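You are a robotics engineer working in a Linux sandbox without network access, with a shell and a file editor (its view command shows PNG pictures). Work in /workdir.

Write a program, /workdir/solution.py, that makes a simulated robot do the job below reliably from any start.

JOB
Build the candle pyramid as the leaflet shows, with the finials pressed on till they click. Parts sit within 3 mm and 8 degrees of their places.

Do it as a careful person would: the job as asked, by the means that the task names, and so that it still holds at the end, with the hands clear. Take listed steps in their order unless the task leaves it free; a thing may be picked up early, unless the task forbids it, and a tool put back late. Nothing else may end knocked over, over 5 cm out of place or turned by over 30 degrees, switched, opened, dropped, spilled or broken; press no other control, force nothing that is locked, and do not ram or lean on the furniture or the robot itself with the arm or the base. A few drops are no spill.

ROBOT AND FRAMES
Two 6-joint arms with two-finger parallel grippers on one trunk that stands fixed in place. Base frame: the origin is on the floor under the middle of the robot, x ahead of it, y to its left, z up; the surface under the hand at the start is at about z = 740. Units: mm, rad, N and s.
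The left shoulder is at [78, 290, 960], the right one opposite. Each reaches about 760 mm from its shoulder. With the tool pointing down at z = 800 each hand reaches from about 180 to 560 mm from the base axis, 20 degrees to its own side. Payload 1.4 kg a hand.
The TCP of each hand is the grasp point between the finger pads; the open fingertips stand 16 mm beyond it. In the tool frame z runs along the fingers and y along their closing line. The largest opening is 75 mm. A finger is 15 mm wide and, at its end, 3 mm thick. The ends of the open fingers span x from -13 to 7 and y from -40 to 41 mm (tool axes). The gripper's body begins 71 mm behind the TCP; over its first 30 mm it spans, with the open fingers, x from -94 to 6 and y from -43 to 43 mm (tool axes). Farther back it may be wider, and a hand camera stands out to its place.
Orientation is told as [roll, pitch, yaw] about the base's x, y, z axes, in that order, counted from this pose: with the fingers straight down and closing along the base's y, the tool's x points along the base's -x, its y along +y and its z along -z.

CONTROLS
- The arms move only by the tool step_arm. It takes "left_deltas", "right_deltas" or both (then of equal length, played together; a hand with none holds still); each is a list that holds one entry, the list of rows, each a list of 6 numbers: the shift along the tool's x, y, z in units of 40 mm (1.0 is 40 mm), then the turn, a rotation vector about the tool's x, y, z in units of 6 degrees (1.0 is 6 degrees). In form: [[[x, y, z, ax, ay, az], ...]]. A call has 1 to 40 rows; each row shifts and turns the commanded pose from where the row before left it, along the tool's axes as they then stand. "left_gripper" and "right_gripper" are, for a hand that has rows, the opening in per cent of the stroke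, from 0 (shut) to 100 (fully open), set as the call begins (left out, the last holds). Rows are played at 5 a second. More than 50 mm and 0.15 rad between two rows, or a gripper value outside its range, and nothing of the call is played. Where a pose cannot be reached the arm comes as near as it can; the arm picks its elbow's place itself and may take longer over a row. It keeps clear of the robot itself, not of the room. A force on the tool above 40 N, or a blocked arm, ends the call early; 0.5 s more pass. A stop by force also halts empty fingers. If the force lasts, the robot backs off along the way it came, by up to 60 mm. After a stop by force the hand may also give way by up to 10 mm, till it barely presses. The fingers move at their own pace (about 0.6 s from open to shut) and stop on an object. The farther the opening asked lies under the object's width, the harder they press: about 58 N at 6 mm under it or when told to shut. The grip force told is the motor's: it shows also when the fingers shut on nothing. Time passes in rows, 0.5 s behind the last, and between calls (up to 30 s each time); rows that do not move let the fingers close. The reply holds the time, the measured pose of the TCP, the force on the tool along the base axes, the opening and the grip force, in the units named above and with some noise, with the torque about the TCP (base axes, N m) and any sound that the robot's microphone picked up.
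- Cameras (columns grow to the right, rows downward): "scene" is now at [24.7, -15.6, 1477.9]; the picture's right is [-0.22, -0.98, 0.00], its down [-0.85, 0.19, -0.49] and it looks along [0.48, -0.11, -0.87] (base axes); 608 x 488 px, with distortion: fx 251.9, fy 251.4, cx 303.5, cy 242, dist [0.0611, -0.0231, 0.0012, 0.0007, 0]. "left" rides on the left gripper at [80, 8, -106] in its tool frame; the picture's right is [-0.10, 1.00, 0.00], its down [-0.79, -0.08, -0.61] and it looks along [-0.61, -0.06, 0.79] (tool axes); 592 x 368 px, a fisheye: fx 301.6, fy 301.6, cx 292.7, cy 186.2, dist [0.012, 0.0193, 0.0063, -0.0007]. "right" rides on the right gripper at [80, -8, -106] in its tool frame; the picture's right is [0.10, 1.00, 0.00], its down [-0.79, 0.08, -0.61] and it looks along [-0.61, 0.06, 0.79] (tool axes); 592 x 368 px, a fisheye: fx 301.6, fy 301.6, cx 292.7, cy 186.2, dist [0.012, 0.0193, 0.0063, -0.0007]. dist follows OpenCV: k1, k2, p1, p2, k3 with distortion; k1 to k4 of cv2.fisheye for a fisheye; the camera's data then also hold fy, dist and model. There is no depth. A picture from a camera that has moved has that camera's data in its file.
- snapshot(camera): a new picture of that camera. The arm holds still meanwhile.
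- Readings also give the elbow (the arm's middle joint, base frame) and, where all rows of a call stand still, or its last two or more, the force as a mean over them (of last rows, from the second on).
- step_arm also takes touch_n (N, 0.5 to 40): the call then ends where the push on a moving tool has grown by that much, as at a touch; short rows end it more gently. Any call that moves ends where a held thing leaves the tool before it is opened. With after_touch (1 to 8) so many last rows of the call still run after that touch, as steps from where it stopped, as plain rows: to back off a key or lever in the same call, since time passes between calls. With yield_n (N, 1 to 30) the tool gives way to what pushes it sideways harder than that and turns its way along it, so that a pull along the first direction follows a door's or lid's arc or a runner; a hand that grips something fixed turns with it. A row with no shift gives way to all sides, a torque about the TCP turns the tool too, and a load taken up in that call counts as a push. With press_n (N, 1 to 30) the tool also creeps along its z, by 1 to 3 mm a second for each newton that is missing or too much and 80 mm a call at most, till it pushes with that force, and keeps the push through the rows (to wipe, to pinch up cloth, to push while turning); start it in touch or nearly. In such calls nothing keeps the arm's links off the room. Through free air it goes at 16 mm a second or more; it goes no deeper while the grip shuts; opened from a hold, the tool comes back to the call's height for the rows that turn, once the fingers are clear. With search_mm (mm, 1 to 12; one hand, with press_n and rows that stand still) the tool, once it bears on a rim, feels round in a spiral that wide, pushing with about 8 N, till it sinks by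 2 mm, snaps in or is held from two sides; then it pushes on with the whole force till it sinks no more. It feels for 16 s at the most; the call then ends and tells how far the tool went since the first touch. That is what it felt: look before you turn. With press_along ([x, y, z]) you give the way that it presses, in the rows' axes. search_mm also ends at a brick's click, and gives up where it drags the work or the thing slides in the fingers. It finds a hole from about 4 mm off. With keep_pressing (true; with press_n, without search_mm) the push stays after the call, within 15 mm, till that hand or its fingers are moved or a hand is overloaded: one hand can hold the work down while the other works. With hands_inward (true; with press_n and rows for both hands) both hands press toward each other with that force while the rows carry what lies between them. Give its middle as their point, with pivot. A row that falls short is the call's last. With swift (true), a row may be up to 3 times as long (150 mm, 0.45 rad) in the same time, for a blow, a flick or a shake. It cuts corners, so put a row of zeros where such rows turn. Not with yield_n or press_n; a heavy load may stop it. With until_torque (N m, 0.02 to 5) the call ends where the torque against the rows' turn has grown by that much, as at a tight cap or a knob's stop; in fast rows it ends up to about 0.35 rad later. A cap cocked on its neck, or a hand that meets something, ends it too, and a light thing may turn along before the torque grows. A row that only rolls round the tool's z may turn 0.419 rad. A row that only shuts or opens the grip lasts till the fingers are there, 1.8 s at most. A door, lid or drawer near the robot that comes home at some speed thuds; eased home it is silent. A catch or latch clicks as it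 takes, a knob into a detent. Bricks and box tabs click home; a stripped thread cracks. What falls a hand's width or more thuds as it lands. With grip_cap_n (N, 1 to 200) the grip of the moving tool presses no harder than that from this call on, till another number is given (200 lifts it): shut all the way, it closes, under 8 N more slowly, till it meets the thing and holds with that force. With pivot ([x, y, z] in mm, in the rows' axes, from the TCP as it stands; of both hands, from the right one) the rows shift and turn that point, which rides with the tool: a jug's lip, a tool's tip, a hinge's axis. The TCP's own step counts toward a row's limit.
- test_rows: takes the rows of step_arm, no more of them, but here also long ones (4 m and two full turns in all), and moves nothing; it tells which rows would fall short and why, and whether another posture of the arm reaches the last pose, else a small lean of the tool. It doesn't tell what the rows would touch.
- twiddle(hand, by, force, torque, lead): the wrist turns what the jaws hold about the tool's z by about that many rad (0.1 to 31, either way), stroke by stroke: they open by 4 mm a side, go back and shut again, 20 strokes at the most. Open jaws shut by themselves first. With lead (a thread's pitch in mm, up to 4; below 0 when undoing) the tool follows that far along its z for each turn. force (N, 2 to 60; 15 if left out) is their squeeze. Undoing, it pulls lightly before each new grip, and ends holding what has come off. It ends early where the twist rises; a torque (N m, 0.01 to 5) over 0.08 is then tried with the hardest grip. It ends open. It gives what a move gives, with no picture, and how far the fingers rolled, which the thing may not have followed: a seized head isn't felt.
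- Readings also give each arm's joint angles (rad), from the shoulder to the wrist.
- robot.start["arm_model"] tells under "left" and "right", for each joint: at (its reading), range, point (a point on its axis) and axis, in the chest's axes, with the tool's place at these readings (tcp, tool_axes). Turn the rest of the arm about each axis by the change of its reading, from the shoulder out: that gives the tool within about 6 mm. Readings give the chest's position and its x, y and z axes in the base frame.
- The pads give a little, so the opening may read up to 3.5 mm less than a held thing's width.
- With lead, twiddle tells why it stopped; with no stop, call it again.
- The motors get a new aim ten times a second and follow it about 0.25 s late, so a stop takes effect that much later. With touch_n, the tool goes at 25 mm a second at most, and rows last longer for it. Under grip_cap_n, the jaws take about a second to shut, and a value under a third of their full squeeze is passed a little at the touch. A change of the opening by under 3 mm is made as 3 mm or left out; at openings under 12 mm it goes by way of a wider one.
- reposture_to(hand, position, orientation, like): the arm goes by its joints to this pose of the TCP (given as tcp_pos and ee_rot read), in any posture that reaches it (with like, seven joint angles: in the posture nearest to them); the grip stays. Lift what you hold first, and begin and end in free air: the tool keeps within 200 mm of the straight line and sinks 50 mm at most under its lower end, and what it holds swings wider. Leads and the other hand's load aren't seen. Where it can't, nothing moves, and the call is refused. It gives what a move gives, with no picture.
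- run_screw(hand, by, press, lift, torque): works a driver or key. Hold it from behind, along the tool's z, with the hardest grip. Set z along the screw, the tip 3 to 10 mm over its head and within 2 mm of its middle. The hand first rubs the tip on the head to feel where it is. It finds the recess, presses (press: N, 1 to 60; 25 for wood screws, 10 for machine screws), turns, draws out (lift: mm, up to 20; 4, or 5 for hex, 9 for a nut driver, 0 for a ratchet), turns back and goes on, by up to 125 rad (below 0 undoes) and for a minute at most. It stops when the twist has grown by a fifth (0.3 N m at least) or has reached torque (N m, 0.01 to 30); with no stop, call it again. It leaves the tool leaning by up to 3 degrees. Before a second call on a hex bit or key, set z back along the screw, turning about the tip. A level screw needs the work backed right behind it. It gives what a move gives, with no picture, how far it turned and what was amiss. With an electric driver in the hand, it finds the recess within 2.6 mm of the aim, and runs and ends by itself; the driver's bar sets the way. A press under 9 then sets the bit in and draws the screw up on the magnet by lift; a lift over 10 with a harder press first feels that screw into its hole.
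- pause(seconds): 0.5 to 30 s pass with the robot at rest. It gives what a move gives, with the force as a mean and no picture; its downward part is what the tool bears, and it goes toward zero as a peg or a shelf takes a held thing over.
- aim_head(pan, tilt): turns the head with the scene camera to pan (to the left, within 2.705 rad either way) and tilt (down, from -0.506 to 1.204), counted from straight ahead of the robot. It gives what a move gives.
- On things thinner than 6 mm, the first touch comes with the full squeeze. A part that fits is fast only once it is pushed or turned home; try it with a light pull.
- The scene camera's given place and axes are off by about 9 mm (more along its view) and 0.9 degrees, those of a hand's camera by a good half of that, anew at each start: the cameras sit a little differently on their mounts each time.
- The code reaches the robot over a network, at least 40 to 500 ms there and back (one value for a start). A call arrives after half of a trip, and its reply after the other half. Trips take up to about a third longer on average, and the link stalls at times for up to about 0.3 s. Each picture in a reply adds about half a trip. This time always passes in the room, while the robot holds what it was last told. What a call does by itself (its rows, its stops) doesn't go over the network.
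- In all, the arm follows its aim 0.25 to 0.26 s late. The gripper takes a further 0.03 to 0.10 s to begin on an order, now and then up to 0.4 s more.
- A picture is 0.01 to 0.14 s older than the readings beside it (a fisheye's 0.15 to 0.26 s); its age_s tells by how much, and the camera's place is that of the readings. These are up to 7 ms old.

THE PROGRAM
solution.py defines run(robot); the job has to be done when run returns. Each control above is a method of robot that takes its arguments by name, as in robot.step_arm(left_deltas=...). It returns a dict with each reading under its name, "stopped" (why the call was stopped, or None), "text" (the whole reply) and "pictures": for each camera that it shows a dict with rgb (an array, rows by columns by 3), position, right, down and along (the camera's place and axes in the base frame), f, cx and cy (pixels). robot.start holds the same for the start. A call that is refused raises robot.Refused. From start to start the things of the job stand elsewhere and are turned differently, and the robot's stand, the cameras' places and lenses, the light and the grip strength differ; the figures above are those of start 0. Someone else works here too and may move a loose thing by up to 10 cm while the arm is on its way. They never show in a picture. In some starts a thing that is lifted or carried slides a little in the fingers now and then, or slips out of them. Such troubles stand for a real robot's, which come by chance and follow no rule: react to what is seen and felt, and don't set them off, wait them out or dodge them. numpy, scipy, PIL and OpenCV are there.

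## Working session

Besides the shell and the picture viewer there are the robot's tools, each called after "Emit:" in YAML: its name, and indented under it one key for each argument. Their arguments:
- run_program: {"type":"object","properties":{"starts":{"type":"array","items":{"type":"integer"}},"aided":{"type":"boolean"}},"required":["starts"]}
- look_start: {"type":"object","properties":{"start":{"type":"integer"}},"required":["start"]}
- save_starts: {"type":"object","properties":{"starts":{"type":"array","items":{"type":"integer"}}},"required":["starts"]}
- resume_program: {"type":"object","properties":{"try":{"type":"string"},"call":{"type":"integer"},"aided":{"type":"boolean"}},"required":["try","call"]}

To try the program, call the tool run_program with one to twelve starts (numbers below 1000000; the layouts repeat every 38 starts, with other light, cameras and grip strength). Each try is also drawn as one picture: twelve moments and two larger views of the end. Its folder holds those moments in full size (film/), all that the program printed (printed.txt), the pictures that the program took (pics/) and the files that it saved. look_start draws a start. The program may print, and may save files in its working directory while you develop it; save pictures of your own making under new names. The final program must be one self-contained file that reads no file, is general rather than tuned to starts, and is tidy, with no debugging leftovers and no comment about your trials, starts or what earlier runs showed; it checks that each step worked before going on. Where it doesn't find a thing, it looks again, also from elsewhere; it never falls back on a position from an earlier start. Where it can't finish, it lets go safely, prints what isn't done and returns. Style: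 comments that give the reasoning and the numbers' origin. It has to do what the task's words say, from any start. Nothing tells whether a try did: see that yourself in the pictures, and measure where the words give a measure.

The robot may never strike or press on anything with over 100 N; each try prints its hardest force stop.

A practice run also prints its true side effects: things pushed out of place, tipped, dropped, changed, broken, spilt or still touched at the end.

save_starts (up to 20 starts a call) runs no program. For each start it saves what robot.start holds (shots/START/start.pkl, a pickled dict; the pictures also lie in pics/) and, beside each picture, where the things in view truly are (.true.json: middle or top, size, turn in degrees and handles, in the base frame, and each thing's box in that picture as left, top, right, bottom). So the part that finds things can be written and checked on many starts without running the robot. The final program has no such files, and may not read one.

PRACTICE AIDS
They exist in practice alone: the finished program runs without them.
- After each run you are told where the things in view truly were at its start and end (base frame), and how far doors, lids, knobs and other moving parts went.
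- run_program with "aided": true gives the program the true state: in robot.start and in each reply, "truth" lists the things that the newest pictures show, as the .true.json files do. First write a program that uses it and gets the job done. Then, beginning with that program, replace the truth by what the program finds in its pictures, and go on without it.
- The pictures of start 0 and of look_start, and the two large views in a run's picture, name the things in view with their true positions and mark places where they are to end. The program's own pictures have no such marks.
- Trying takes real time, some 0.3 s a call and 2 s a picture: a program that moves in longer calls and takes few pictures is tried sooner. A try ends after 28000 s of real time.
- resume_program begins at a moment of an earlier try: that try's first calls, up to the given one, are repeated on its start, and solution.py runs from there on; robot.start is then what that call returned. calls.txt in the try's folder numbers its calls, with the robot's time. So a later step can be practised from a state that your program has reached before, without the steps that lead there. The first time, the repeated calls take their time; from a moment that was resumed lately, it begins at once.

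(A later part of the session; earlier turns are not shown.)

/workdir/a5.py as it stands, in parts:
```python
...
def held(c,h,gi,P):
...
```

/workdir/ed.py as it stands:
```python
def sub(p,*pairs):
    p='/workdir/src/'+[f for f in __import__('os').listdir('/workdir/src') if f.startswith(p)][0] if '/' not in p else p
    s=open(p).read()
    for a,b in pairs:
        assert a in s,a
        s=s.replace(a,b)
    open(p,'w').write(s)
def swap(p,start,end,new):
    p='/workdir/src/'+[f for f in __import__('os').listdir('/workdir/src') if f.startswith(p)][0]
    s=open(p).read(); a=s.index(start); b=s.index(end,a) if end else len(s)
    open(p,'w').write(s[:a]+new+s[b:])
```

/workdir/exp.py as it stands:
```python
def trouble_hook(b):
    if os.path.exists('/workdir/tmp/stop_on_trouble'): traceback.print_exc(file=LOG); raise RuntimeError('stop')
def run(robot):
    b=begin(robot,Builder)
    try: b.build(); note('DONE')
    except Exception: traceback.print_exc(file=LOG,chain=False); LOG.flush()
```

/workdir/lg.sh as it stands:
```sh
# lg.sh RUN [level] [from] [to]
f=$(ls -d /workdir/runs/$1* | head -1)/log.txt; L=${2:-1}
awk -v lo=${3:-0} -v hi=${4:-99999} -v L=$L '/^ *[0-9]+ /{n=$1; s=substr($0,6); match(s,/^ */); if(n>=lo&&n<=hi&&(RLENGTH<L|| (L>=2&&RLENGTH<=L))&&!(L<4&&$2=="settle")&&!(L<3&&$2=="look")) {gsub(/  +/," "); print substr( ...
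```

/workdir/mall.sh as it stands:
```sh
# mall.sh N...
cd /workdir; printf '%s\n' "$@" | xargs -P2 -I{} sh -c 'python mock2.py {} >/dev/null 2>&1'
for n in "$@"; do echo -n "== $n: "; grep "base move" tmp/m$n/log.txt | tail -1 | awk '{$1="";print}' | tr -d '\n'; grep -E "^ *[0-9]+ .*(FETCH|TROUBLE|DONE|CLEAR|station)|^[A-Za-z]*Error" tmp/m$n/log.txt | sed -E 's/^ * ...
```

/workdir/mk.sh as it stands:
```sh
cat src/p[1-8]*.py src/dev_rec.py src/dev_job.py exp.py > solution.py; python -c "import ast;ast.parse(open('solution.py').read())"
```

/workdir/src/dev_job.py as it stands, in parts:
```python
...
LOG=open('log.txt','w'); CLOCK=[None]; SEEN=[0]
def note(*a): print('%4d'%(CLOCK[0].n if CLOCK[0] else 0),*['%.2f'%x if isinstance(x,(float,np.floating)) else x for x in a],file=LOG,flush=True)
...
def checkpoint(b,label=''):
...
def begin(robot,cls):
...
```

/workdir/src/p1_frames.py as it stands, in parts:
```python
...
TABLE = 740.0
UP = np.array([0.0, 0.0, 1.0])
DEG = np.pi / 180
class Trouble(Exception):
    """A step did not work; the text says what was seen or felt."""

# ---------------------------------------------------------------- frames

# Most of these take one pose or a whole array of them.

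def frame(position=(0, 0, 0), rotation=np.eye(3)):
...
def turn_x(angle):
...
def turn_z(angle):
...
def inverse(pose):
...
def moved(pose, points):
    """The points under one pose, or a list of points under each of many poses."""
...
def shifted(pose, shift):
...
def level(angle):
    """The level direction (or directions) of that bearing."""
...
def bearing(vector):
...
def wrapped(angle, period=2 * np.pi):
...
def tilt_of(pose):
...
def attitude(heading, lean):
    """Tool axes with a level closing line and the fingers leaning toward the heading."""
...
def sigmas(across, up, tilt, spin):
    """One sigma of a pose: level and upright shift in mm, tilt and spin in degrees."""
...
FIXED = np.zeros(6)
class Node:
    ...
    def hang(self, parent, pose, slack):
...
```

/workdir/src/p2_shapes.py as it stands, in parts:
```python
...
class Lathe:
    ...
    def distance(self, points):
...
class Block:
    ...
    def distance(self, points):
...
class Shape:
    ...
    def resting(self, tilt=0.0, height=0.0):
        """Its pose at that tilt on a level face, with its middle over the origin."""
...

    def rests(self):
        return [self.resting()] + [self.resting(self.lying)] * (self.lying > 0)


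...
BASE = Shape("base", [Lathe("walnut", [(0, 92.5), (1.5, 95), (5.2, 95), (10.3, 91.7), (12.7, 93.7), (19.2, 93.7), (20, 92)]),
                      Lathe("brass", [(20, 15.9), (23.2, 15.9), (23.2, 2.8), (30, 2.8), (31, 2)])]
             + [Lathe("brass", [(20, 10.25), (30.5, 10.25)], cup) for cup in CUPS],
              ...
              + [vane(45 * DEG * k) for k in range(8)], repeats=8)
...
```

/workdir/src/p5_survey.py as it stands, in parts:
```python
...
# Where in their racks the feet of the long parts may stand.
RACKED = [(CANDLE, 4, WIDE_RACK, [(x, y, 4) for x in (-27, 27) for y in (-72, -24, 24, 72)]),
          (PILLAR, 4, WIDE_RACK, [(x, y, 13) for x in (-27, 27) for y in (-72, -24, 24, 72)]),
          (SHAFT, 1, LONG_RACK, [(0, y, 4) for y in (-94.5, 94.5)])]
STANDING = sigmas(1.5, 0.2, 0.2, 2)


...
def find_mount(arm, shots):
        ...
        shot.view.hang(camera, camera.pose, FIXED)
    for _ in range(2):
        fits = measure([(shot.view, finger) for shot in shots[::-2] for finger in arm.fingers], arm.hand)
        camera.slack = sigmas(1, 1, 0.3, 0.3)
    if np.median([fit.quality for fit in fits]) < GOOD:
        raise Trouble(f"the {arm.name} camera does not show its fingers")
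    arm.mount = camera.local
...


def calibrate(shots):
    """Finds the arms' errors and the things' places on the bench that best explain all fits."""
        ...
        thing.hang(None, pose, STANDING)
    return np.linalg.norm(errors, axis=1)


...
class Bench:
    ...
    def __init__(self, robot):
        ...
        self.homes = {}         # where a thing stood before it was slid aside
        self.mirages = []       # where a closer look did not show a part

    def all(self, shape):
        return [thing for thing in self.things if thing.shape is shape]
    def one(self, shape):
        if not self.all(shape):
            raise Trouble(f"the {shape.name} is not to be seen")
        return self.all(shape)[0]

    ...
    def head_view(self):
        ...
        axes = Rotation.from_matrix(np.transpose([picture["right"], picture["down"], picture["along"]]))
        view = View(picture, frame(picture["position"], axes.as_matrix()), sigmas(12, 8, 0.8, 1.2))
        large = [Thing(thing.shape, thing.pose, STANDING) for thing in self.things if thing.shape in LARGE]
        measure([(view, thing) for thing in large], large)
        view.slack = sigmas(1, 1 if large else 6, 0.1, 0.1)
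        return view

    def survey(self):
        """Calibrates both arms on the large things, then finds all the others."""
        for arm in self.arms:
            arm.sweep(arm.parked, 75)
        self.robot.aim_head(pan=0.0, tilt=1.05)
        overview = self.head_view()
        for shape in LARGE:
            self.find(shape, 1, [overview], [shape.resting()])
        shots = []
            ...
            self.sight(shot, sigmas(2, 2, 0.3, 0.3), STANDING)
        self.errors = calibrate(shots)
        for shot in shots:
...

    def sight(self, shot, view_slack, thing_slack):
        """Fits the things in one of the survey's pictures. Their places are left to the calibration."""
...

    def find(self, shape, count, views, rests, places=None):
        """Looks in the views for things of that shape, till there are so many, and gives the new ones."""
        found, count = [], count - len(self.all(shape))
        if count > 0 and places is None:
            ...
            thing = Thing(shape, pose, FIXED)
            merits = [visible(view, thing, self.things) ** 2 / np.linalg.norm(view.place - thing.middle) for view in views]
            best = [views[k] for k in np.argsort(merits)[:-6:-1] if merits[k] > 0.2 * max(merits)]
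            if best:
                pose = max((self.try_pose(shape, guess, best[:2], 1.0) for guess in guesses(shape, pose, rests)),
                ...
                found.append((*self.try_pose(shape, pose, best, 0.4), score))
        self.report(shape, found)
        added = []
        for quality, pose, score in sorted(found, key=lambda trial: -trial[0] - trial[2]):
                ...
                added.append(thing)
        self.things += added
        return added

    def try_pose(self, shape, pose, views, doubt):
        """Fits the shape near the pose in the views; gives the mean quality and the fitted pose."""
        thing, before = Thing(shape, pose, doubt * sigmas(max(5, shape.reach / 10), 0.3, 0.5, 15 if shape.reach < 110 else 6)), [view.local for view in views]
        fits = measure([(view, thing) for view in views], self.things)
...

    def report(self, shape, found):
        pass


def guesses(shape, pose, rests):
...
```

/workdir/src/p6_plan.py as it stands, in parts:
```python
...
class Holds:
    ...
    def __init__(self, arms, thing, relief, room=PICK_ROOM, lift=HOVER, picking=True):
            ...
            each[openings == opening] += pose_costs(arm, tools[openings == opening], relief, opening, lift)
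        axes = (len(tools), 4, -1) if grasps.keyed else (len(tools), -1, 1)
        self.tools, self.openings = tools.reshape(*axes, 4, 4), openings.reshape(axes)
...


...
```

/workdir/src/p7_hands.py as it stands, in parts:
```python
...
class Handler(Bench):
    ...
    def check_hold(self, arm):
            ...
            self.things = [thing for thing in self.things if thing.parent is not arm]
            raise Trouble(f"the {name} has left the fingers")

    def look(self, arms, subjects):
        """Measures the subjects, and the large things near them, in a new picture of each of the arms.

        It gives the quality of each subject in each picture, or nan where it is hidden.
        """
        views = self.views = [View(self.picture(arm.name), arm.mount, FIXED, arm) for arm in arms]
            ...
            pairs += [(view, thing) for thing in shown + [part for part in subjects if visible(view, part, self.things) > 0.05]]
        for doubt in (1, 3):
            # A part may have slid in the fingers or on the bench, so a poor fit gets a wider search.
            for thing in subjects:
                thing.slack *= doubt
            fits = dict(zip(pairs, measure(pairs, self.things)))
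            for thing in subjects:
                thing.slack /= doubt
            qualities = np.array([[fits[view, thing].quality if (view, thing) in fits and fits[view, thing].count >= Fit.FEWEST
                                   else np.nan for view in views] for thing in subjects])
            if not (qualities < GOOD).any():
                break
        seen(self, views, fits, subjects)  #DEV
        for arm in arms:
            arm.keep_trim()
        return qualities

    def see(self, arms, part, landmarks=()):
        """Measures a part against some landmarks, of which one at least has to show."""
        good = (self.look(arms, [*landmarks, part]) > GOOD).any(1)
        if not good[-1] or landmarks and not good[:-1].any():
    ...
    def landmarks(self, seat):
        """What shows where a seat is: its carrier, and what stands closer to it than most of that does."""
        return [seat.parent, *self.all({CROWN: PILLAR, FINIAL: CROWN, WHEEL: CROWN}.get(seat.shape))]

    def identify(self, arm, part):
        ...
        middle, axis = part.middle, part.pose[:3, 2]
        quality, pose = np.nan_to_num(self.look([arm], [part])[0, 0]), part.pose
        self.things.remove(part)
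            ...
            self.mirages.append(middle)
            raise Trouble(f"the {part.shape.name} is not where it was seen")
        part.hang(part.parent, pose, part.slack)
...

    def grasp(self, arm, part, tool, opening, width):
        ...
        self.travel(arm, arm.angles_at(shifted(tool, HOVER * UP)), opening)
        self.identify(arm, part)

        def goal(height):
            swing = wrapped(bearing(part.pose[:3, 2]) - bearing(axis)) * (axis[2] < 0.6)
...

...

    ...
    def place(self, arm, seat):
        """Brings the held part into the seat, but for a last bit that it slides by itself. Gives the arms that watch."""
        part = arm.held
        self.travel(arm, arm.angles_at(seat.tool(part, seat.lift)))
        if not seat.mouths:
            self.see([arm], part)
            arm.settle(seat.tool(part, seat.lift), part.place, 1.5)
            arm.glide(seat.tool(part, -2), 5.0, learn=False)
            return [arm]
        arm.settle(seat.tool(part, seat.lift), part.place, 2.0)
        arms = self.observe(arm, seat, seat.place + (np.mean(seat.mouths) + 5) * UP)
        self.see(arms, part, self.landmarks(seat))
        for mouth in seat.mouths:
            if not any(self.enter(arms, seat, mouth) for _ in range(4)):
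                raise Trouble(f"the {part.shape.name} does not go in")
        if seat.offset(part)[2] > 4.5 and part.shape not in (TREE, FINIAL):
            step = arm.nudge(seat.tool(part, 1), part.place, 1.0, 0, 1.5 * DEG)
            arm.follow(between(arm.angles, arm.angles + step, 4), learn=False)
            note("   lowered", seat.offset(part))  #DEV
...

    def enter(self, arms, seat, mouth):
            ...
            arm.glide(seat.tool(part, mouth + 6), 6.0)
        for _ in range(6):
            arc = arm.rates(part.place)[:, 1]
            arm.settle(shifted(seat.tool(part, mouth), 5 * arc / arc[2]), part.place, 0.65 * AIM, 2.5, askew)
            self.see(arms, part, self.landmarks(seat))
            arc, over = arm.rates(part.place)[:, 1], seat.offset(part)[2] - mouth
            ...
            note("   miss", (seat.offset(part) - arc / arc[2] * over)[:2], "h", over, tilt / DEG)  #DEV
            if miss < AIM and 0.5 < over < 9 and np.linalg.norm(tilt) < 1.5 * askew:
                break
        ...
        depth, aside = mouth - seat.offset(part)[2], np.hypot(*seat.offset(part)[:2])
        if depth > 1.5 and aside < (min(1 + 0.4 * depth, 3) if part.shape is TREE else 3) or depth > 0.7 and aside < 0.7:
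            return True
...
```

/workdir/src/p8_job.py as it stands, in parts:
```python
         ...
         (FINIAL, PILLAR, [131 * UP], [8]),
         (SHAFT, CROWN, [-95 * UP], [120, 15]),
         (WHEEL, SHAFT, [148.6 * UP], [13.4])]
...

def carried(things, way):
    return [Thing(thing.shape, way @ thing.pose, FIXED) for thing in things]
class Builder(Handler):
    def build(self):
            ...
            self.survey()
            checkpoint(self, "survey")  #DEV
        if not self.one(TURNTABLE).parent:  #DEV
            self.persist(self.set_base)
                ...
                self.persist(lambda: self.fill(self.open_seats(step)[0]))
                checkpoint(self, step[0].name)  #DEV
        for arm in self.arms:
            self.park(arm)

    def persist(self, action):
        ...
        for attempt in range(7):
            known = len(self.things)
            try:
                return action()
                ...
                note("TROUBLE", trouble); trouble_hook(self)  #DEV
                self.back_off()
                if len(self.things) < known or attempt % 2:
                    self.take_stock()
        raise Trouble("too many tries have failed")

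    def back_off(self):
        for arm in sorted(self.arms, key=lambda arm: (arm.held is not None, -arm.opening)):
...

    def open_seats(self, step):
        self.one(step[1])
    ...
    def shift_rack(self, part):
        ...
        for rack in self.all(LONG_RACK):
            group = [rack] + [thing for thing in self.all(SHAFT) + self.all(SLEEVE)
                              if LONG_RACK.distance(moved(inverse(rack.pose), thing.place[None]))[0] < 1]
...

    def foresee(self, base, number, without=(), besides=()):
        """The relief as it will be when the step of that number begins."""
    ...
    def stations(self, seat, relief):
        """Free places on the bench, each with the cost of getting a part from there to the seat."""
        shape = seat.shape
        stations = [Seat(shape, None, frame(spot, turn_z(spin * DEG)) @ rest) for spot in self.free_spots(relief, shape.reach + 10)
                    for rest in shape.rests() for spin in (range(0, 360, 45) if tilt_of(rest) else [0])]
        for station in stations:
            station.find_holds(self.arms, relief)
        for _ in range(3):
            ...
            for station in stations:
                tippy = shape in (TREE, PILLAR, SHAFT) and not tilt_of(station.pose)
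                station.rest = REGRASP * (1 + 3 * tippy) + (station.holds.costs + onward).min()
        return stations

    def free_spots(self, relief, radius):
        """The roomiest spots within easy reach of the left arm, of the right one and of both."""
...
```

```bash
cd /workdir && cat > tmp/e8.py <<'EOF'
import sys; sys.path.insert(0,'/workdir')
from ed import *
sub('p1',('''

# ---------------------------------------------------------------- frames
''','''

class Changed(Trouble):
    """Something on the bench is no longer where it was."""


# ---------------------------------------------------------------- frames
'''))
sub('p2',('''    def rests(self):
        return [self.resting()] + [self.resting(self.lying)] * (self.lying > 0)''','''    def rests(self, height=0.0):
        return [self.resting(0, height)] + [self.resting(self.lying, height)] * (self.lying > 0)'''))
sub('p6',("(len(tools), 4, -1) if grasps.keyed","(len(tools), -1, len(SPINS) // 4) if grasps.keyed"))
sub('p5',('''STANDING = sigmas(1.5, 0.2, 0.2, 2)
''','''COUNTS = {**dict.fromkeys(LARGE, 1), CANDLE: 4, PILLAR: 4, SHAFT: 1, TREE: 4, FINIAL: 4, LEAFLET: 1}
LEVELS = 0, 22, 9, 31, 139  # where a part may come to lie: bench, base or rack, a loose disc, turntable, crown
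STANDING = sigmas(1.5, 0.2, 0.2, 2)
'''),
("(CANDLE, 4, WIDE","(CANDLE, WIDE"),("(PILLAR, 4, WIDE","(PILLAR, WIDE"),("(SHAFT, 1, LONG","(SHAFT, LONG"),
("self.find(shape, 1, [overview], [shape.resting()])","self.find(shape, [overview], shape.rests())"),
('''        self.mirages = []       # where a closer look did not show a part
''','''        self.mirages = []       # where a closer look did not show a part
        self.random = np.random.default_rng(0)
'''),
('''raise Trouble(f"the {shape.name} is not to be seen")''','''raise Changed(f"the {shape.name} is not to be seen")'''),
('''    def find(self, shape, count, views, rests, places=None):
        """Looks in the views for things of that shape, till there are so many, and gives the new ones."""
        found, count = [], count - len(self.all(shape))''','''    def find(self, shape, views, rests, places=None):
        """Looks in the views for the things of that shape that are not known yet."""
        found, count = [], COUNTS[shape] - len(self.all(shape))'''),
('''            merits = [visible(view, thing, self.things) ** 2 / np.linalg.norm(view.place - thing.middle) for view in views]
            best = [views[k] for k in np.argsort(merits)[:-6:-1] if merits[k] > 0.2 * max(merits)]
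''','''            best = self.best_views(thing, views)
'''),
('''        self.things += added
        return added
''','''        self.things += added

    def best_views(self, thing, views):
        merits = [visible(view, thing, self.things) ** 2 / np.linalg.norm(view.place - thing.middle) for view in views]
        return [views[k] for k in np.argsort(merits)[:-6:-1] if merits[k] > 0.2 * max(merits)]
'''))
swap('p5','        view = View(picture, frame(picture["position"]','    def survey','''        view = View(picture, frame(picture["position"], axes.as_matrix()), sigmas(12, 8, 0.8, 1.2))
        return self.anchored(view)

    def anchored(self, view):
        """The view, with its pose corrected by the large things that it shows."""
        large = [Thing(thing.shape, thing.pose, STANDING) for thing in self.things if thing.shape in LARGE]
        measure([(view, thing) for thing in large], large + [thing for thing in self.things if thing.shape not in LARGE])
        view.slack = sigmas(1, 1 if large else 6, 0.1, 0.1)
        return view

''')
swap('p5','''        for shape in LARGE:
            self.find(shape, 1, self.views''','    def sight','''        self.find_missing()

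    def find_missing(self):
        for shape in LARGE:
            self.find(shape, self.views, shape.rests())
        # The leaflet has the wall's colour, so only its edges tell where behind the base it stands.
        behind = [(0, frame(base.place + [x, y, 0])) for base in self.all(BASE) for x in (160, 210) for y in range(-120, 121, 60)]
        self.find(LEAFLET, self.views[:1], LEAFLET.rests(), behind)
        for shape, rack, feet in RACKED:
            holes = [(0, frame(foot)) for thing in self.all(rack) for foot in moved(thing.pose, np.array(feet))]
            self.find(shape, self.views, [shape.resting(0, feet[0][2])], holes)
        for shaft, rack in itertools.product(self.all(SHAFT), self.all(LONG_RACK)):
            if not self.all(SLEEVE):
                self.things.append(Thing(SLEEVE, inverse(rack.pose) @ frame([*shaft.place[:2], TABLE]), FIXED, rack))
        for height, shape in itertools.product(LEVELS, (TREE, FINIAL, CANDLE, PILLAR, SHAFT)):
            self.find(shape, self.views, shape.rests(height))
        self.bare, self.clutter = map_bench(Evidence(self.views, self.things))

    def take_stock(self):
        """Looks over the bench again, from new places, forgets what is gone and looks for what is missing."""
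        self.views = [self.head_view()]
        for arm in self.arms:
            for shot in self.tour(arm, 1.0) if arm.held is None else ():
                shot.view.screen_with(arm.hand)
                shot.place_view(sigmas(2, 2, 0.3, 0.3))
                self.views.append(self.anchored(shot.view))
        # A base that carries parts is too much hidden by them to be judged so.
        built_on = [thing.parent for thing in self.all(TURNTABLE)]
        for thing in [thing for thing in self.things if not thing.parent and thing not in built_on + self.all(LEAFLET)]:
            views = self.best_views(thing, self.views)
            self.things.remove(thing)
            quality, pose = self.try_pose(thing.shape, thing.pose, views, 0.4) if views else (1, thing.pose)
            if quality > GOOD:
                thing.hang(None, pose, STANDING)
                self.things.append(thing)
            else:
                note("  gone", thing.shape.name, thing.middle, quality)  #DEV
                self.things = [other for other in self.things if other.parent is not thing]
        self.find_missing()

    def tour(self, arm, variety=0.0):
        shots, rise = [], max([0] + [thing.top - TABLE - 170 for thing in self.things
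                                     if thing.shape is not LEAFLET and thing.parent not in self.arms])
        for x, y, z, *degrees in SURVEY + variety * self.random.uniform(-1, 1, (len(SURVEY), 6)) * [20, 30, 0, 15, 3, 0]:
            heading, lean, tilt = np.array(degrees) * DEG * [-arm.side, 1, arm.side]
            angles = arm.angles_at(frame([x, y * arm.side, z + rise], attitude(heading, lean) @ turn_x(tilt)))
            if leeway(angles) > 0.04 or not variety:
                arm.sweep(angles, 75)
                shots.append(Shot(arm, self.picture(arm.name)))
        arm.sweep(arm.parked)
        return shots

''')
sub('p5',('''        self.report(shape, found)
''','''        if found: note("  find", shape.name, *["%.2f/%.2f@%s" % (q, s, moved(p, shape.middle).round().astype(int).tolist()) for q, p, s in sorted(found, key=lambda t: -t[0] - t[2])[:count + 1]])  #DEV
'''),('''
    def report(self, shape, found):
        pass
''',''),("self.errors = calibrate(shots)","calibrate(shots)"),("    return np.linalg.norm(errors, axis=1)\n",""))

sub('p7',('''raise Trouble(f"the {name} has left the fingers")''','''raise Changed(f"the {name} has left the fingers")'''),
('''raise Trouble(f"the {part.shape.name} is not where it was seen")''','''raise Changed(f"the {part.shape.name} is not where it was seen")'''),
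("def look(self, arms, subjects):","def look(self, arms, subjects, wary=False):"),
('''        It gives the quality of each subject in each picture, or nan where it is hidden.
''','''        It gives the quality of each subject in each picture, or nan where it is hidden. A wary
        look also makes sure that those large things have not been moved.
'''),
('''        for doubt in (1, 3):
''','''        for doubt in (1, 3, 10):
'''),
('''            for thing in subjects:
                thing.slack *= doubt
            fits = dict(zip(pairs, measure(pairs, self.things)))
            for thing in subjects:
                thing.slack /= doubt
''','''            slacks = [thing.slack for thing in subjects]
            for thing in subjects:
                thing.slack = thing.slack * (doubt if thing is arms[0].held else min(doubt, 3))
            fits = dict(zip(pairs, measure(pairs, self.things)))
            for thing, slack in zip(subjects, slacks):
                thing.slack = slack
'''),
('''            if not (qualities < GOOD).any():
                break
''','''            if not (qualities < GOOD).any() or doubt > 1 and ((qualities[-1] > GOOD).any() or not arms[0].held):
                break
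'''),
('''            arm.keep_trim()
        return qualities
''','''            arm.keep_trim()
        for (_, thing), fit in fits.items() if wary else ():
            if thing not in subjects and not thing.parent and fit.share > 0.4 and fit.quality < 0.7 * GOOD:
                raise Changed(f"the {thing.shape.name} is not where it was seen")
        return qualities
'''),
("np.nan_to_num(self.look([arm], [part])[0, 0])","np.nan_to_num(self.look([arm], [part], wary=True)[0, 0])"),
("{CROWN: PILLAR, FINIAL: CROWN, WHEEL: CROWN}","{CROWN: PILLAR, FINIAL: CROWN, SHAFT: TURNTABLE, WHEEL: CROWN}"),
('''        self.identify(arm, part)

''','''        if any(thing.parent is part for thing in self.things):
            self.see([arm], part)
        else:
            self.identify(arm, part)

'''))
swap('p7','''        part = arm.held
        self.travel(arm, arm.angles_at(seat.tool(part, seat.lift)))''','''        if seat.offset(part)[2] > 4.5''','''        part = arm.held
        # A shaft that was taken anew may still be through the crown.
        mouths = [mouth for mouth in seat.mouths if mouth < seat.offset(part)[2] + 20 or np.hypot(*seat.offset(part)[:2]) > 10]
        if len(mouths) == len(seat.mouths):
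            self.travel(arm, arm.angles_at(seat.tool(part, seat.lift)))
            arm.settle(seat.tool(part, seat.lift), part.place, 2.0)
        if not mouths:
            self.look([arm], [part])
            arm.glide(seat.tool(part, -2), 5.0, learn=False)
            return [arm]
        arms = self.observe(arm, seat, seat.place + (np.mean(mouths) + 5) * UP)
        self.see(arms, part, self.landmarks(seat))
        for mouth in mouths:
            if not any(self.enter(arms, seat, mouth) for _ in range(4)):
                raise Trouble(f"the {part.shape.name} does not go in")
''')
sub('p7',("part.shape not in (TREE, FINIAL):\n            step","part.shape not in (TREE, FINIAL, SHAFT):\n            step"),
('''        for _ in range(6):
            arc = arm.rates(part.place)[:, 1]
            arm.settle(shifted(seat.tool(part, mouth), 5 * arc / arc[2]), part.place, 0.65 * AIM, 2.5, askew)
''','''        # At its second mouth the shaft is led by the first, where nudges would mostly bind it.
        led = mouth < seat.mouths[0]
        for attempt in range(3 if led else 6):
            arc = arm.rates(part.place)[:, 1]
            if attempt or not led:
                arm.settle(shifted(seat.tool(part, mouth), 5 * arc / arc[2]), part.place, (0.65 + led) * AIM, 2.5, askew)
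'''),
("if miss < AIM and 0.5 < over < 9 and np.linalg.norm(tilt) < 1.5 * askew:","if miss < (1 + led) * AIM and 0.5 < over < 9 and np.linalg.norm(tilt) < (1.5 + led) * askew:"),
("depth > 0.7 and aside < 0.7:","depth > 0.7 and aside < (1 + led) * AIM:"))

sub('p8',("(SHAFT, CROWN, [-95 * UP], [120, 15])","(SHAFT, CROWN, [-100 * UP], [125, 20])"),
('''            known = len(self.things)
''',''),
('''                self.back_off()
                if len(self.things) < known or attempt % 2:
                    self.take_stock()
''','''                self.recover(trouble, attempt)
'''),
('''                checkpoint(self, step[0].name)  #DEV
''','''                checkpoint(self, step[0].name)  #DEV
            if step[0] is TREE:
                self.persist(self.square_turntable)
'''),
('''            checkpoint(self, "survey")  #DEV
''','''            for _ in range(2):
                if any(len(self.all(shape)) < count for shape, count in COUNTS.items() if shape is not LEAFLET):
                    self.take_stock()
            checkpoint(self, "survey")  #DEV
'''))
swap('p8','    def back_off','    def open_seats','''    def recover(self, trouble, attempt):
        """Backs off. If the bench has changed, or the trouble keeps coming, it empties the hands and takes stock."""
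        thorough = isinstance(trouble, Changed) or attempt % 3 == 2
        for _ in range(3):
            try:
                self.back_off(thorough)
                break
            except Trouble as further:
                print(f"Trouble: {further}.")
                note("TROUBLE2", further)  #DEV
                thorough = True
        if not all(arm.is_parked() for arm in self.arms):
            raise Trouble("an arm cannot get clear")
        if thorough:
            self.take_stock()

    def back_off(self, emptied):
        for arm in sorted(self.arms, key=lambda arm: (arm.held is not None, -arm.opening)):
            if arm.held and emptied:
                stations = self.stations_for(arm.held.shape, self.relief())
                for station in stations:
                    station.rest = REGRASP * is_tippy(station)
                self.deliver(stations)
            self.park(arm)

''')
swap('p8','''            group = [rack] + [thing''','    def foresee','''            riders = [shaft for shaft in self.loose(SHAFT) if LONG_RACK.distance(moved(inverse(rack.pose), shaft.place[None]))[0] < 1]
            home = self.homes.setdefault(rack, rack.place)
            shifts = [home - rack.place + length * level(way * DEG) for length in (25, 40) for way in range(0, 360, 45)]
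            group = [rack, *riders, *self.all(SLEEVE)]
            self.slide(group, [Thing(BAR, frame([0, y, 0], turn_z(90 * DEG)), FIXED, rack) for y in (-30, 0, 30)], shifts, [0],
                       lambda way, limit: self.pick_cost(part, self.relief([part, *group], carried(group, way))))

    def square_turntable(self):
        """Turns the turntable back by one of its trees, since setting them may have spun it."""
        turntable, trees = self.one(TURNTABLE), self.all(TREE)
        for _ in range(3):
            spin = -wrapped(bearing(turntable.local[:3, 0]), 90 * DEG) / DEG
            note("SPIN", spin)  #DEV
            if abs(spin) < 3 or not self.slide([turntable, *trees], trees, [np.zeros(3)], [spin],
                                               lambda way, limit: HOPELESS * np.allclose(way, np.eye(4))):
                return

    def slide(self, group, handles, shifts, spins, cost):
        """Drags a thing, with what stands in it, by the move that lowers the cost most for the least effort, if one does."""
        thing, others, whole = group[0], self.relief(group), self.relief()
        holds = [Holds(self.arms, handle, whole, picking=False) for handle in handles]
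        tools, openings = np.reshape([each.tools for each in holds], (-1, 4, 4)), np.ravel([each.openings for each in holds])
        moves = [(1 + np.linalg.norm(shift) / 70 + (spin / 35) ** 2, shift, spin * DEG) for shift in shifts for spin in spins]
        least, best = cost(np.eye(4), np.inf), None
        for effort, shift, spin in sorted(moves, key=lambda move: move[0]):
            shares = np.linspace(0, 1, 5)
            ways = frame(thing.place + shares[:, None] * shift, turn_z(shares * spin)) @ frame(-thing.place)
            gaps = others.gaps(moved(ways @ thing.pose, thing.shape.skin), below=-1.0)
            if effort + 1.5 > least or gaps.min() < min(gaps[0], 11):
                continue
            total = effort + cost(ways[-1], least - effort)
            if total < least:
                drags = np.stack([each.costs for each in holds], 1).reshape(2, -1)
                for (arm, each), way in itertools.product(zip(self.arms, drags), ways[2::2]):
                    each[each < np.inf] += pose_costs(arm, way @ tools[each < np.inf], others, openings.max())
                if drags.min() < np.inf:
                    which, grasp = np.unravel_index(drags.argmin(), drags.shape)
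                    least, best = total, (ways[-1], self.arms[which], tools[grasp], openings[grasp])
                    note("  base move", thing.shape.name, shift, spin / DEG, total - effort, drags.min())  #DEV
        if best:
            self.drag(group, *best)
        return bool(best)

    def drag(self, group, way, arm, tool, opening):
        thing, slack = group[0], group[0].slack
        self.grasp(arm, thing, tool, opening, opening - PICK_ROOM)
        try:
            arm.glide(way @ arm.pose, 5.0, learn=False)
        finally:
            for each in group:
                if each.parent not in group:
                    each.hang(each.parent, way @ each.pose, each.slack)
            self.release(arm)
        thing.slack = slack * [4, 4, 1, 1, 1, 3]
        self.see([arm], thing)
        thing.slack = slack
        note("  base now", thing.place, bearing(thing.local[:3, 0]) / DEG)  #DEV

''')
swap('p8','''        shape = seat.shape
        stations = [''','''        for station in stations:
            station.find_holds''','''        stations = self.stations_for(seat.shape, relief)
''')
sub('p8',('''                tippy = shape in (TREE, PILLAR, SHAFT) and not tilt_of(station.pose)
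                station.rest = REGRASP * (1 + 3 * tippy)''','''                station.rest = REGRASP * (1 + 3 * is_tippy(station))'''),
('''    def free_spots(self''','''    def stations_for(self, shape, relief):
        return [Seat(shape, None, frame(spot, turn_z(spin * DEG)) @ rest) for spot in self.free_spots(relief, shape.reach + 10)
                for rest in shape.rests() for spin in (range(0, 360, 45) if tilt_of(rest) else [0])]

    def free_spots(self'''),
('''def carried(things''','''def is_tippy(thing):
    return thing.shape in (TREE, PILLAR, SHAFT) and not tilt_of(thing.pose)


def carried(things'''))
EOF
cp -r src tmp/src_bak1; python tmp/e8.py && bash mk.sh && time bash mall.sh 0 3 1 13 16 22 18 5
```

```text
== 0:  base move base [-40. 0. 0.] 42.00 1.86 4.42tu1 tr2 tr3 tr4 tr6 pi1 pi1 pi1 pi1 ca3 ca2 ca1 ca1 cr1 fi4 fi6 fi14 S fi3 fi9 fa2 va2 DONE cpu=138
== 3: CLEAR finial [304.45 -41.39 748.45] inf S tu1 tr1 tr2 tr2 tr11 pi1 pi1 pi1 pi1 ca3 ca2 ca2 ca1 cr1 fi3 fi6 fi19 S fi5 fi21 S fi4 fa1 va1 DONE cpu=168
== 1:  base move base [0. 0. 0.] 42.00 2.01 4.22tu1 tr2 tr3 tr3 tr10 pi2 pi1 pi1 pi1 ca3 ca3 ca1 ca3 cr1 fi4 fi4 fi5 fi6 fa2 va2 DONE cpu=102
== 13:  base move base [-28.28 -28.28 0. ] 28.00 3.39 4.18tu2 tr2 tr3 tr6 trinf TROUBLE no part for this step can be got at RuntimeError: stop cpu=80
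== 16:  base move base [-20. 0. 0.] -28.00 2.27 4.15tu1 tr3 tr4 trinf TROUBLE no part for this step can be got at RuntimeError: stop cpu=69
== 22:  base move long rack [25. 0. 0.] 0.00 5.45 4.59tu1 tr1 tr2 tr6 tr6 pi1 pi1 pi1 pi1 ca2 ca2 ca2 ca2 cr2 fi4 fi17 S fi4 fi20 S fi4 fi19 S fi3 fa1 va1 DONE cpu=79
== 18: tu1 tr1 tr2 tr7 tr5 pi1 pi1 pi1 pi1 ca3 ca2 ca1 ca1 cr1 fi4 fi5 fi9 fi11 fa1 va1 DONE cpu=77
== 5: CLEAR finial [571.08 57.8 748.43] inf S tu1 tr1 tr4 tr5 tr6 pi1 pi1 pi1 pi1 ca2 ca2 ca2 ca2 cr2 fi3 fi6 fi4 fi13 S fi4 fa1 va1 DONE cpu=79
real	6m59.765s
user	13m0.099s
sys	0m25.434s
```

```bash
cd /workdir && rm -f tmp/stop_on_trouble && cat > exp_job.py <<'EOF'
TROUBLES=[0]
def trouble_hook(b):
    TROUBLES[0]+=1
    if os.path.exists('/workdir/tmp/stop_on_trouble') or TROUBLES[0]>7 or CLOCK[0].time>3300: traceback.print_exc(file=LOG); raise RuntimeError('stop')
def run(robot):
    b=begin(robot,Builder)
    try: b.build(); note('DONE')
    except Exception: traceback.print_exc(file=LOG,chain=False); LOG.flush()
EOF
cp exp_job.py exp.py; bash mk.sh
```

```text
(no output)
```

Emit:
run_program:
  starts: [0,1,3,5,7,18,22,25]
  aided: true

```text
start 0: the simulator could not run this start; take another

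start 1: the simulator could not run this start; take another

start 3: the program ran to its end; ended at 1401 s after 478 calls; force stops 0; side effects: none; picture: runs/033_start3/film.png
truly, at the start (base frame, mm): pyramid base middle [445.0, -40.0, 755.0], turned -90.0 degrees; maple turntable middle [343.0, -306.0, 753.0], turned -110.0 degrees; cherry crown middle [547.0, -244.0, 752.0], turned -93.0 degrees; fan shaft middle [258.0, -184.0, 825.0], turned -90.0 degrees; vane wheel middle [502.0, 185.0, 763.0], turned -86.0 degrees; maple pillar middle [295.0, 264.0, 822.0], turned -74.0 degrees; turned tree middle [312.0, -92.0, 767.0], turned 33.0 degrees; red candle middle [244.0, 249.0, 780.0], turned -74.0 degrees; maple pillar middle [309.0, 218.0, 822.0], turned -74.0 degrees; turned tree middle [308.0, 14.0, 767.0], turned -172.0 degrees; red candle middle [257.0, 203.0, 780.0], turned -74.0 degrees; maple pillar middle [322.0, 171.0, 822.0], turned -74.0 degrees; turned tree middle [201.0, -186.0, 767.0], turned 133.0 degrees; red candle middle [270.0, 157.0, 780.0], turned -74.0 degrees; maple pillar middle [335.0, 125.0, 822.0], turned -74.0 degrees; turned tree middle [387.0, -208.0, 767.0], turned 112.0 degrees
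truly, at the end (base frame, mm): pyramid base middle [445.0, -40.0, 755.0], turned -90.0 degrees; maple turntable middle [445.0, -40.0, 776.0], turned -92.0 degrees; cherry crown middle [547.0, -244.0, 752.0], turned -93.0 degrees; fan shaft middle [258.0, -184.0, 825.0], turned -90.0 degrees; vane wheel middle [502.0, 185.0, 763.0], turned -86.0 degrees; maple pillar middle [295.0, 264.0, 822.0], turned -74.0 degrees; turned tree middle [446.0, -10.0, 791.0], turned -1.0 degrees; red candle middle [244.0, 249.0, 780.0], turned -74.0 degrees; maple pillar middle [309.0, 218.0, 822.0], turned -74.0 degrees; turned tree middle [444.0, -70.0, 791.0], turned -132.0 degrees; red candle middle [257.0, 203.0, 780.0], turned -74.0 degrees; maple pillar middle [322.0, 171.0, 822.0], turned -74.0 degrees; turned tree middle [201.0, -186.0, 767.0], turned 133.0 degrees; red candle middle [270.0, 157.0, 780.0], turned -74.0 degrees; maple pillar middle [335.0, 125.0, 822.0], turned -74.0 degrees; turned tree middle [475.0, -41.0, 791.0], turned 99.0 degrees
Trouble: the tree is not where it was seen.
Trouble: the tree is not where it was seen.
Trouble: the tree is not where it was seen.
Trouble: the tree is not where it was seen.
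Trouble: the tree is not where it was expected.
Trouble: the tree is not where it was seen.
Trouble: the tree is not where it was seen.

start 5: the simulator could not run this start; take another

start 7: the simulator could not run this start; take another

start 18: the simulator could not run this start; take another

start 22: the simulator could not run this start; take another

start 25: the simulator could not run this start; take another
```

```bash
cd /workdir; ls runs | tail -9; ls runs/033_start3 | head -20 | tr '\n' ' '; free -g | head -2; bash lg.sh 033 2 | tail -60
```

```text
032_start0
033_start0
033_start1
033_start18
033_start22
033_start25
033_start3
033_start5
033_start7
calls.txt film film.png log.txt look001.jpg look002.jpg look003.jpg look004.jpg look005.jpg look006.jpg look007.jpg look008.jpg look009.jpg look010.jpg look011.jpg look012.jpg look013.jpg look014.jpg look015.jpg look016.jpg                total        used        free      shared  buff/cache   available
Mem:               3           0           3           0           0           3
 4 find base 0.67/0.75@[587, -50, 756] 0.22/0.37@[452, 384, 756]
 4 find crown 0.87/0.89@[588, -241, 753] 0.23/0.30@[356, 180, 752]
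 4 find vane wheel 0.92/0.49@[609, 162, 763] 0.27/0.32@[344, 392, 763]
 4 find turntable 0.88/0.89@[426, -310, 753] 0.33/0.56@[580, -468, 753]
 4 find long rack 0.97/0.84@[364, -92, 752] 0.97/0.70@[364, -92, 752]
 4 find wide rack 0.86/0.69@[371, 146, 752] 0.85/0.50@[372, 146, 752]
 43 find leaflet 0.72/0.00@[813, 39, 877] 0.72/0.00@[813, 39, 877]
 43 find candle 0.92/0.00@[334, 170, 777] 0.91/0.00@[330, 218, 777] 0.90/0.00@[343, 74, 777] 0.90/0.00@[339, 122, 777] 0.15/0.00@[396, 79, 777]
```

```bash
cd /workdir && for d in runs/033_*; do echo "$d $(ls $d | wc -l) $(ls -lt --time-style=+%T $d | sed -n 2p | awk '{print $6,$7}') $(tail -1 $d/log.txt | cut -c1-100)"; done; ls runs/033_start0; cat runs/033_start0/printed.txt; grep CHECK runs/033_start3/log.txt; dmesg 2>/dev/null | tail -5; cat /sys/fs/cgroup/memory.max /sys/fs/cgroup/memory.peak /sys/fs/cgroup/memory.events 2>/dev/null; free -m
```

```text
runs/033_start0 5 09:45:30 log.txt   43   find candle 0.92/0.00@[334, 170, 777] 0.91/0.00@[330, 218, 777] 0.90/0.00@[343, 74, 777] 0.90
runs/033_start1 5 09:55:18 log.txt   43   find candle 0.91/0.00@[334, 247, 777] 0.91/0.00@[333, 199, 777] 0.91/0.00@[332, 151, 777] 0.8
runs/033_start18 5 09:45:21 rec.pkl    4   find wide rack 0.82/0.73@[311, 173, 752] 0.34/0.58@[512, -456, 752]
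runs/033_start22 5 09:45:28 rec.pkl    4   find wide rack 0.66/0.68@[292, 321, 753] 0.63/0.61@[546, 511, 753]
runs/033_start25 5 09:45:26 rec.pkl    4   find wide rack 0.79/0.62@[468, 236, 752] 0.53/0.53@[510, 189, 753]
runs/033_start3 53 10:15:54 film <run_path>.Trouble: too many tries have failed
runs/033_start5 5 09:45:25 rec.pkl    4   find wide rack 0.63/0.69@[313, 344, 752] 0.65/0.54@[558, 546, 753]
runs/033_start7 5 09:45:31 log.txt   43   find fan shaft 0.65/0.00@[393, -182, 825] 0.10/0.00@[392, 7, 825]
log.txt
pics
printed.txt
rec.pkl
solution.py
  43 CHECKPOINT survey t=108 cpu=81
  97 CHECKPOINT turntable t=293 cpu=167
 129 CHECKPOINT tree t=373 cpu=176
 168 CHECKPOINT tree t=471 cpu=183
 209 CHECKPOINT tree t=574 cpu=190
               total        used        free      shared  buff/cache   available
Mem:            3984         359        3621          13         225        3625
Swap:              0           0           0
```

```bash
cd /workdir && cat d2.py | head -60; bash lg.sh 033_start3 3 209 330 | cut -c1-140
```

```text
import os; os.environ['OMP_NUM_THREADS']='1'; os.environ['OPENBLAS_NUM_THREADS']='1'
[os.remove(f) for f in ('/workdir/tmp/a.png',) if os.path.exists(f) and not os.environ.get('KEEP')]
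import glob,pickle,time,json,sys
import dev as D
from dev import sheet
note=seen=sounds=lambda *a:None
for f in sorted(glob.glob('/workdir/src/p[1-8]*.py')): exec(compile(open(f).read(),f,'exec'))
def overlay(view,fits,zoom=3,size=None,pad=12):
    px=np.vstack([f.pixels for f in fits]+[np.zeros((0,2))])
    if not len(px): px=np.array([[0,0],view.size])
    lo=np.maximum(px.min(0)-pad,0).astype(int); hi=np.minimum(px.max(0)+pad,view.size).astype(int)
    if size: zoom=size/(hi-lo).max()
    im=(np.clip((view.rgb[lo[1]:hi[1],lo[0]:hi[0]]/255.)**.75*1.15,0,1)*255).astype(np.uint8)
    im=cv2.resize(im,None,fx=zoom,fy=zoom,interpolation=cv2.INTER_CUBIC)
    for f in fits:
        W=getattr(f,'weights',None)
        if W is None or len(W)!=len(f.pixels): W=np.zeros(len(f.pixels))
        for p,w in zip(f.pixels,W):
            cv2.circle(im,tuple(int(v) for v in((p-lo+.5)*zoom-.5)*16),20,(0,255,255) if w>.4 else (255,0,255),-1,cv2.LINE_AA,4)
    if view.fisheye: im=im[::-1,::-1].copy()
    cv2.putText(im,' '.join('%.2f'%f.quality for f in fits),(2,12),0,.45,(255,255,0))
    return im
KIND={'base':BASE,'turntable':TURNTABLE,'crown':CROWN,'wheel':WHEEL,'pillar':PILLAR,'candle':CANDLE,'tree':TREE,'shaft':SHAFT}
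def things_of(truth): return [Thing(KIND[t['name'].split()[-1]],frame(t['centre'][:2]+t['foot_top_z'][:1],turn_z(t['yaw']*DEG)),[1,1,.5,.005,.005,.05]) for t in truth if t['tilt']<5 and t['name'].split()[-1] in KIND]
def views_of(run,calf):
    log,cs=D.load(run); cal=pickle.load(open(f'/workdir/tmp/cal_start{calf}.pkl','rb')); out=[]
    for c in cs:
        if c.h=='scene': continue
        D.set_true(c,cal); arm=Node(frame(*D.true_tool(c.h,c.q,cal[c.h])),[3,3,3,.01,.01,.01])
        v=View(log[c.i][2]['pictures'][c.h],inverse(arm.pose)@frame(c.p,c.R),[0]*6,arm); v.truth=c.truth; v.h=c.h; v.open=c.r[c.h+'_opening']
        v.hand=[Thing(s,frame([0,k*v.open/2,0]),[0]*6,arm) for s,k in zip(FINGERS+[PALM],(-1,1,0))]; out.append(v)
    return out
def rec(run):
    d=glob.glob(f'/workdir/runs/{run}')[0]; f=open(d+'/rec.pkl','rb'); L=[]
    try:
        while 1: L.append(pickle.load(f))
    except (EOFError,pickle.UnpicklingError): pass
    files=sorted(glob.glob(d+'/pics/*.png'),key=lambda f:int(f.split('/')[-1].split('_')[0])); by={c:iter([f for f in files if f.endswith(c+'.png')]) for c in('left','right','scene')}
    for n,k,r in L:
        for c,p in r['pictures'].items(): p['file']=next(by[c],None)
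    return d,L
def with_rgb(d,r):
    r=dict(r); r['pictures']={c:dict(p,rgb=cv2.imread(p['file'])[...,::-1].copy()) for c,p in r['pictures'].items()}; return r
class Replay:
    class Refused(Exception): pass
    def __init__(s,run): s.d,s.L=rec(run); s.n=0; s.start=with_rgb(s.d,s.L[0][2]); s.truth=s.start.get('truth'); s.time=0
    def __getattr__(s,name):
        def call(**k):
            if name=='snapshot' and k['camera']=='scene' and s.n>10 and len(s.L)<70: return with_rgb(s.d,s.L[4][2])
            s.n+=1
            while s.L[s.n][0]!=name: s.n+=1
            r=s.L[s.n][2]
            if name=='step_arm' and s.n+1<len(s.L) and s.L[s.n+1][0]=='pause': r=s.L[s.n+1][2]
            return with_rgb(s.d,r)
        return call
SHAPES={s.name:s for s in list(globals().values()) if isinstance(s,Shape)}
def load_survey(n):
    import mock
    d=pickle.load(open(f'/workdir/tmp/survey_{n}.pkl','rb')); b=globals().get('Builder',Bench)(mock.M(int(n)%38)); b.clutter=d['clutter']; b.bare=d['bare']
    b.things=[Thing(SHAPES[k],p,STANDING) for k,p in d['things']]
 209 CHECKPOINT tree t=574 cpu=190
 209 FETCH tree for [406.8 -44.82 764.87] cost 11.36
 209 pick [ 190.35 -190.31 767.18] tilt 0 right 6.29 [-0.25 0.66 -0.71]
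 213 look 33 lo97 ba74 tr41 arm [-1.2 0.3 2.7]
 213 TROUBLE the tree is not where it was seen
 250 find tree 0.48/0.25@[191, -190, 767]
 250 FETCH tree for [405.11 -43.73 764.98] cost 10.94
 250 pick [ 190.99 -190.15 767.18] tilt 0 right 5.85 [-0.25 0.66 -0.71]
 253 look 34 lo97 ba75 tr41 arm [-1.2 0.3 2.3]
 253 TROUBLE the tree is not where it was seen
 292 find tree 0.52/0.04@[191, -190, 767]
 292 FETCH tree for [405. -43.99 765.07] cost 10.91
 292 pick [ 191.46 -190.04 767.17] tilt 0 right 5.81 [-0.25 0.66 -0.71]
 295 look 35 lo97 ba75 tr38 arm [-0.9 0.6 1.7]
 295 TROUBLE the tree is not where it was seen
<run_path>.Trouble: too many tries have failed
```

```bash
cd /workdir && python lk.py 033_start3 33 && ls runs/033_start3/pics | sed -n '60,64p'; cat lk.py
```

```text
091_right.png
100_right.json
100_right.png
101_left.json
101_left.png
import sys,cv2,glob,numpy as np
d=sorted(glob.glob('/workdir/runs/'+sys.argv[1]+'*'))[0]; ims=[]
for n in sys.argv[2:]:
    im=cv2.imread(d+'/look%03d.jpg'%int(n)); ims+=[im[:,k:k+600].copy() for k in range(0,im.shape[1],600)]; cv2.putText(ims[-1],n,(5,20),0,.7,(0,255,255),2)
c=min(len(ims),3 if len(ims) in(3,5,6,9) else 4 if len(ims)>6 else 2); ims+=[0*ims[0]]*(-len(ims)%c); S=np.vstack([np.hstack(ims[k:k+c]) for k in range(0,len(ims),c)])
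f=min(1,1500/S.shape[1],1000/S.shape[0]); cv2.imwrite('/workdir/tmp/a.png',cv2.resize(S,None,fx=f,fy=f,interpolation=cv2.INTER_AREA))
```

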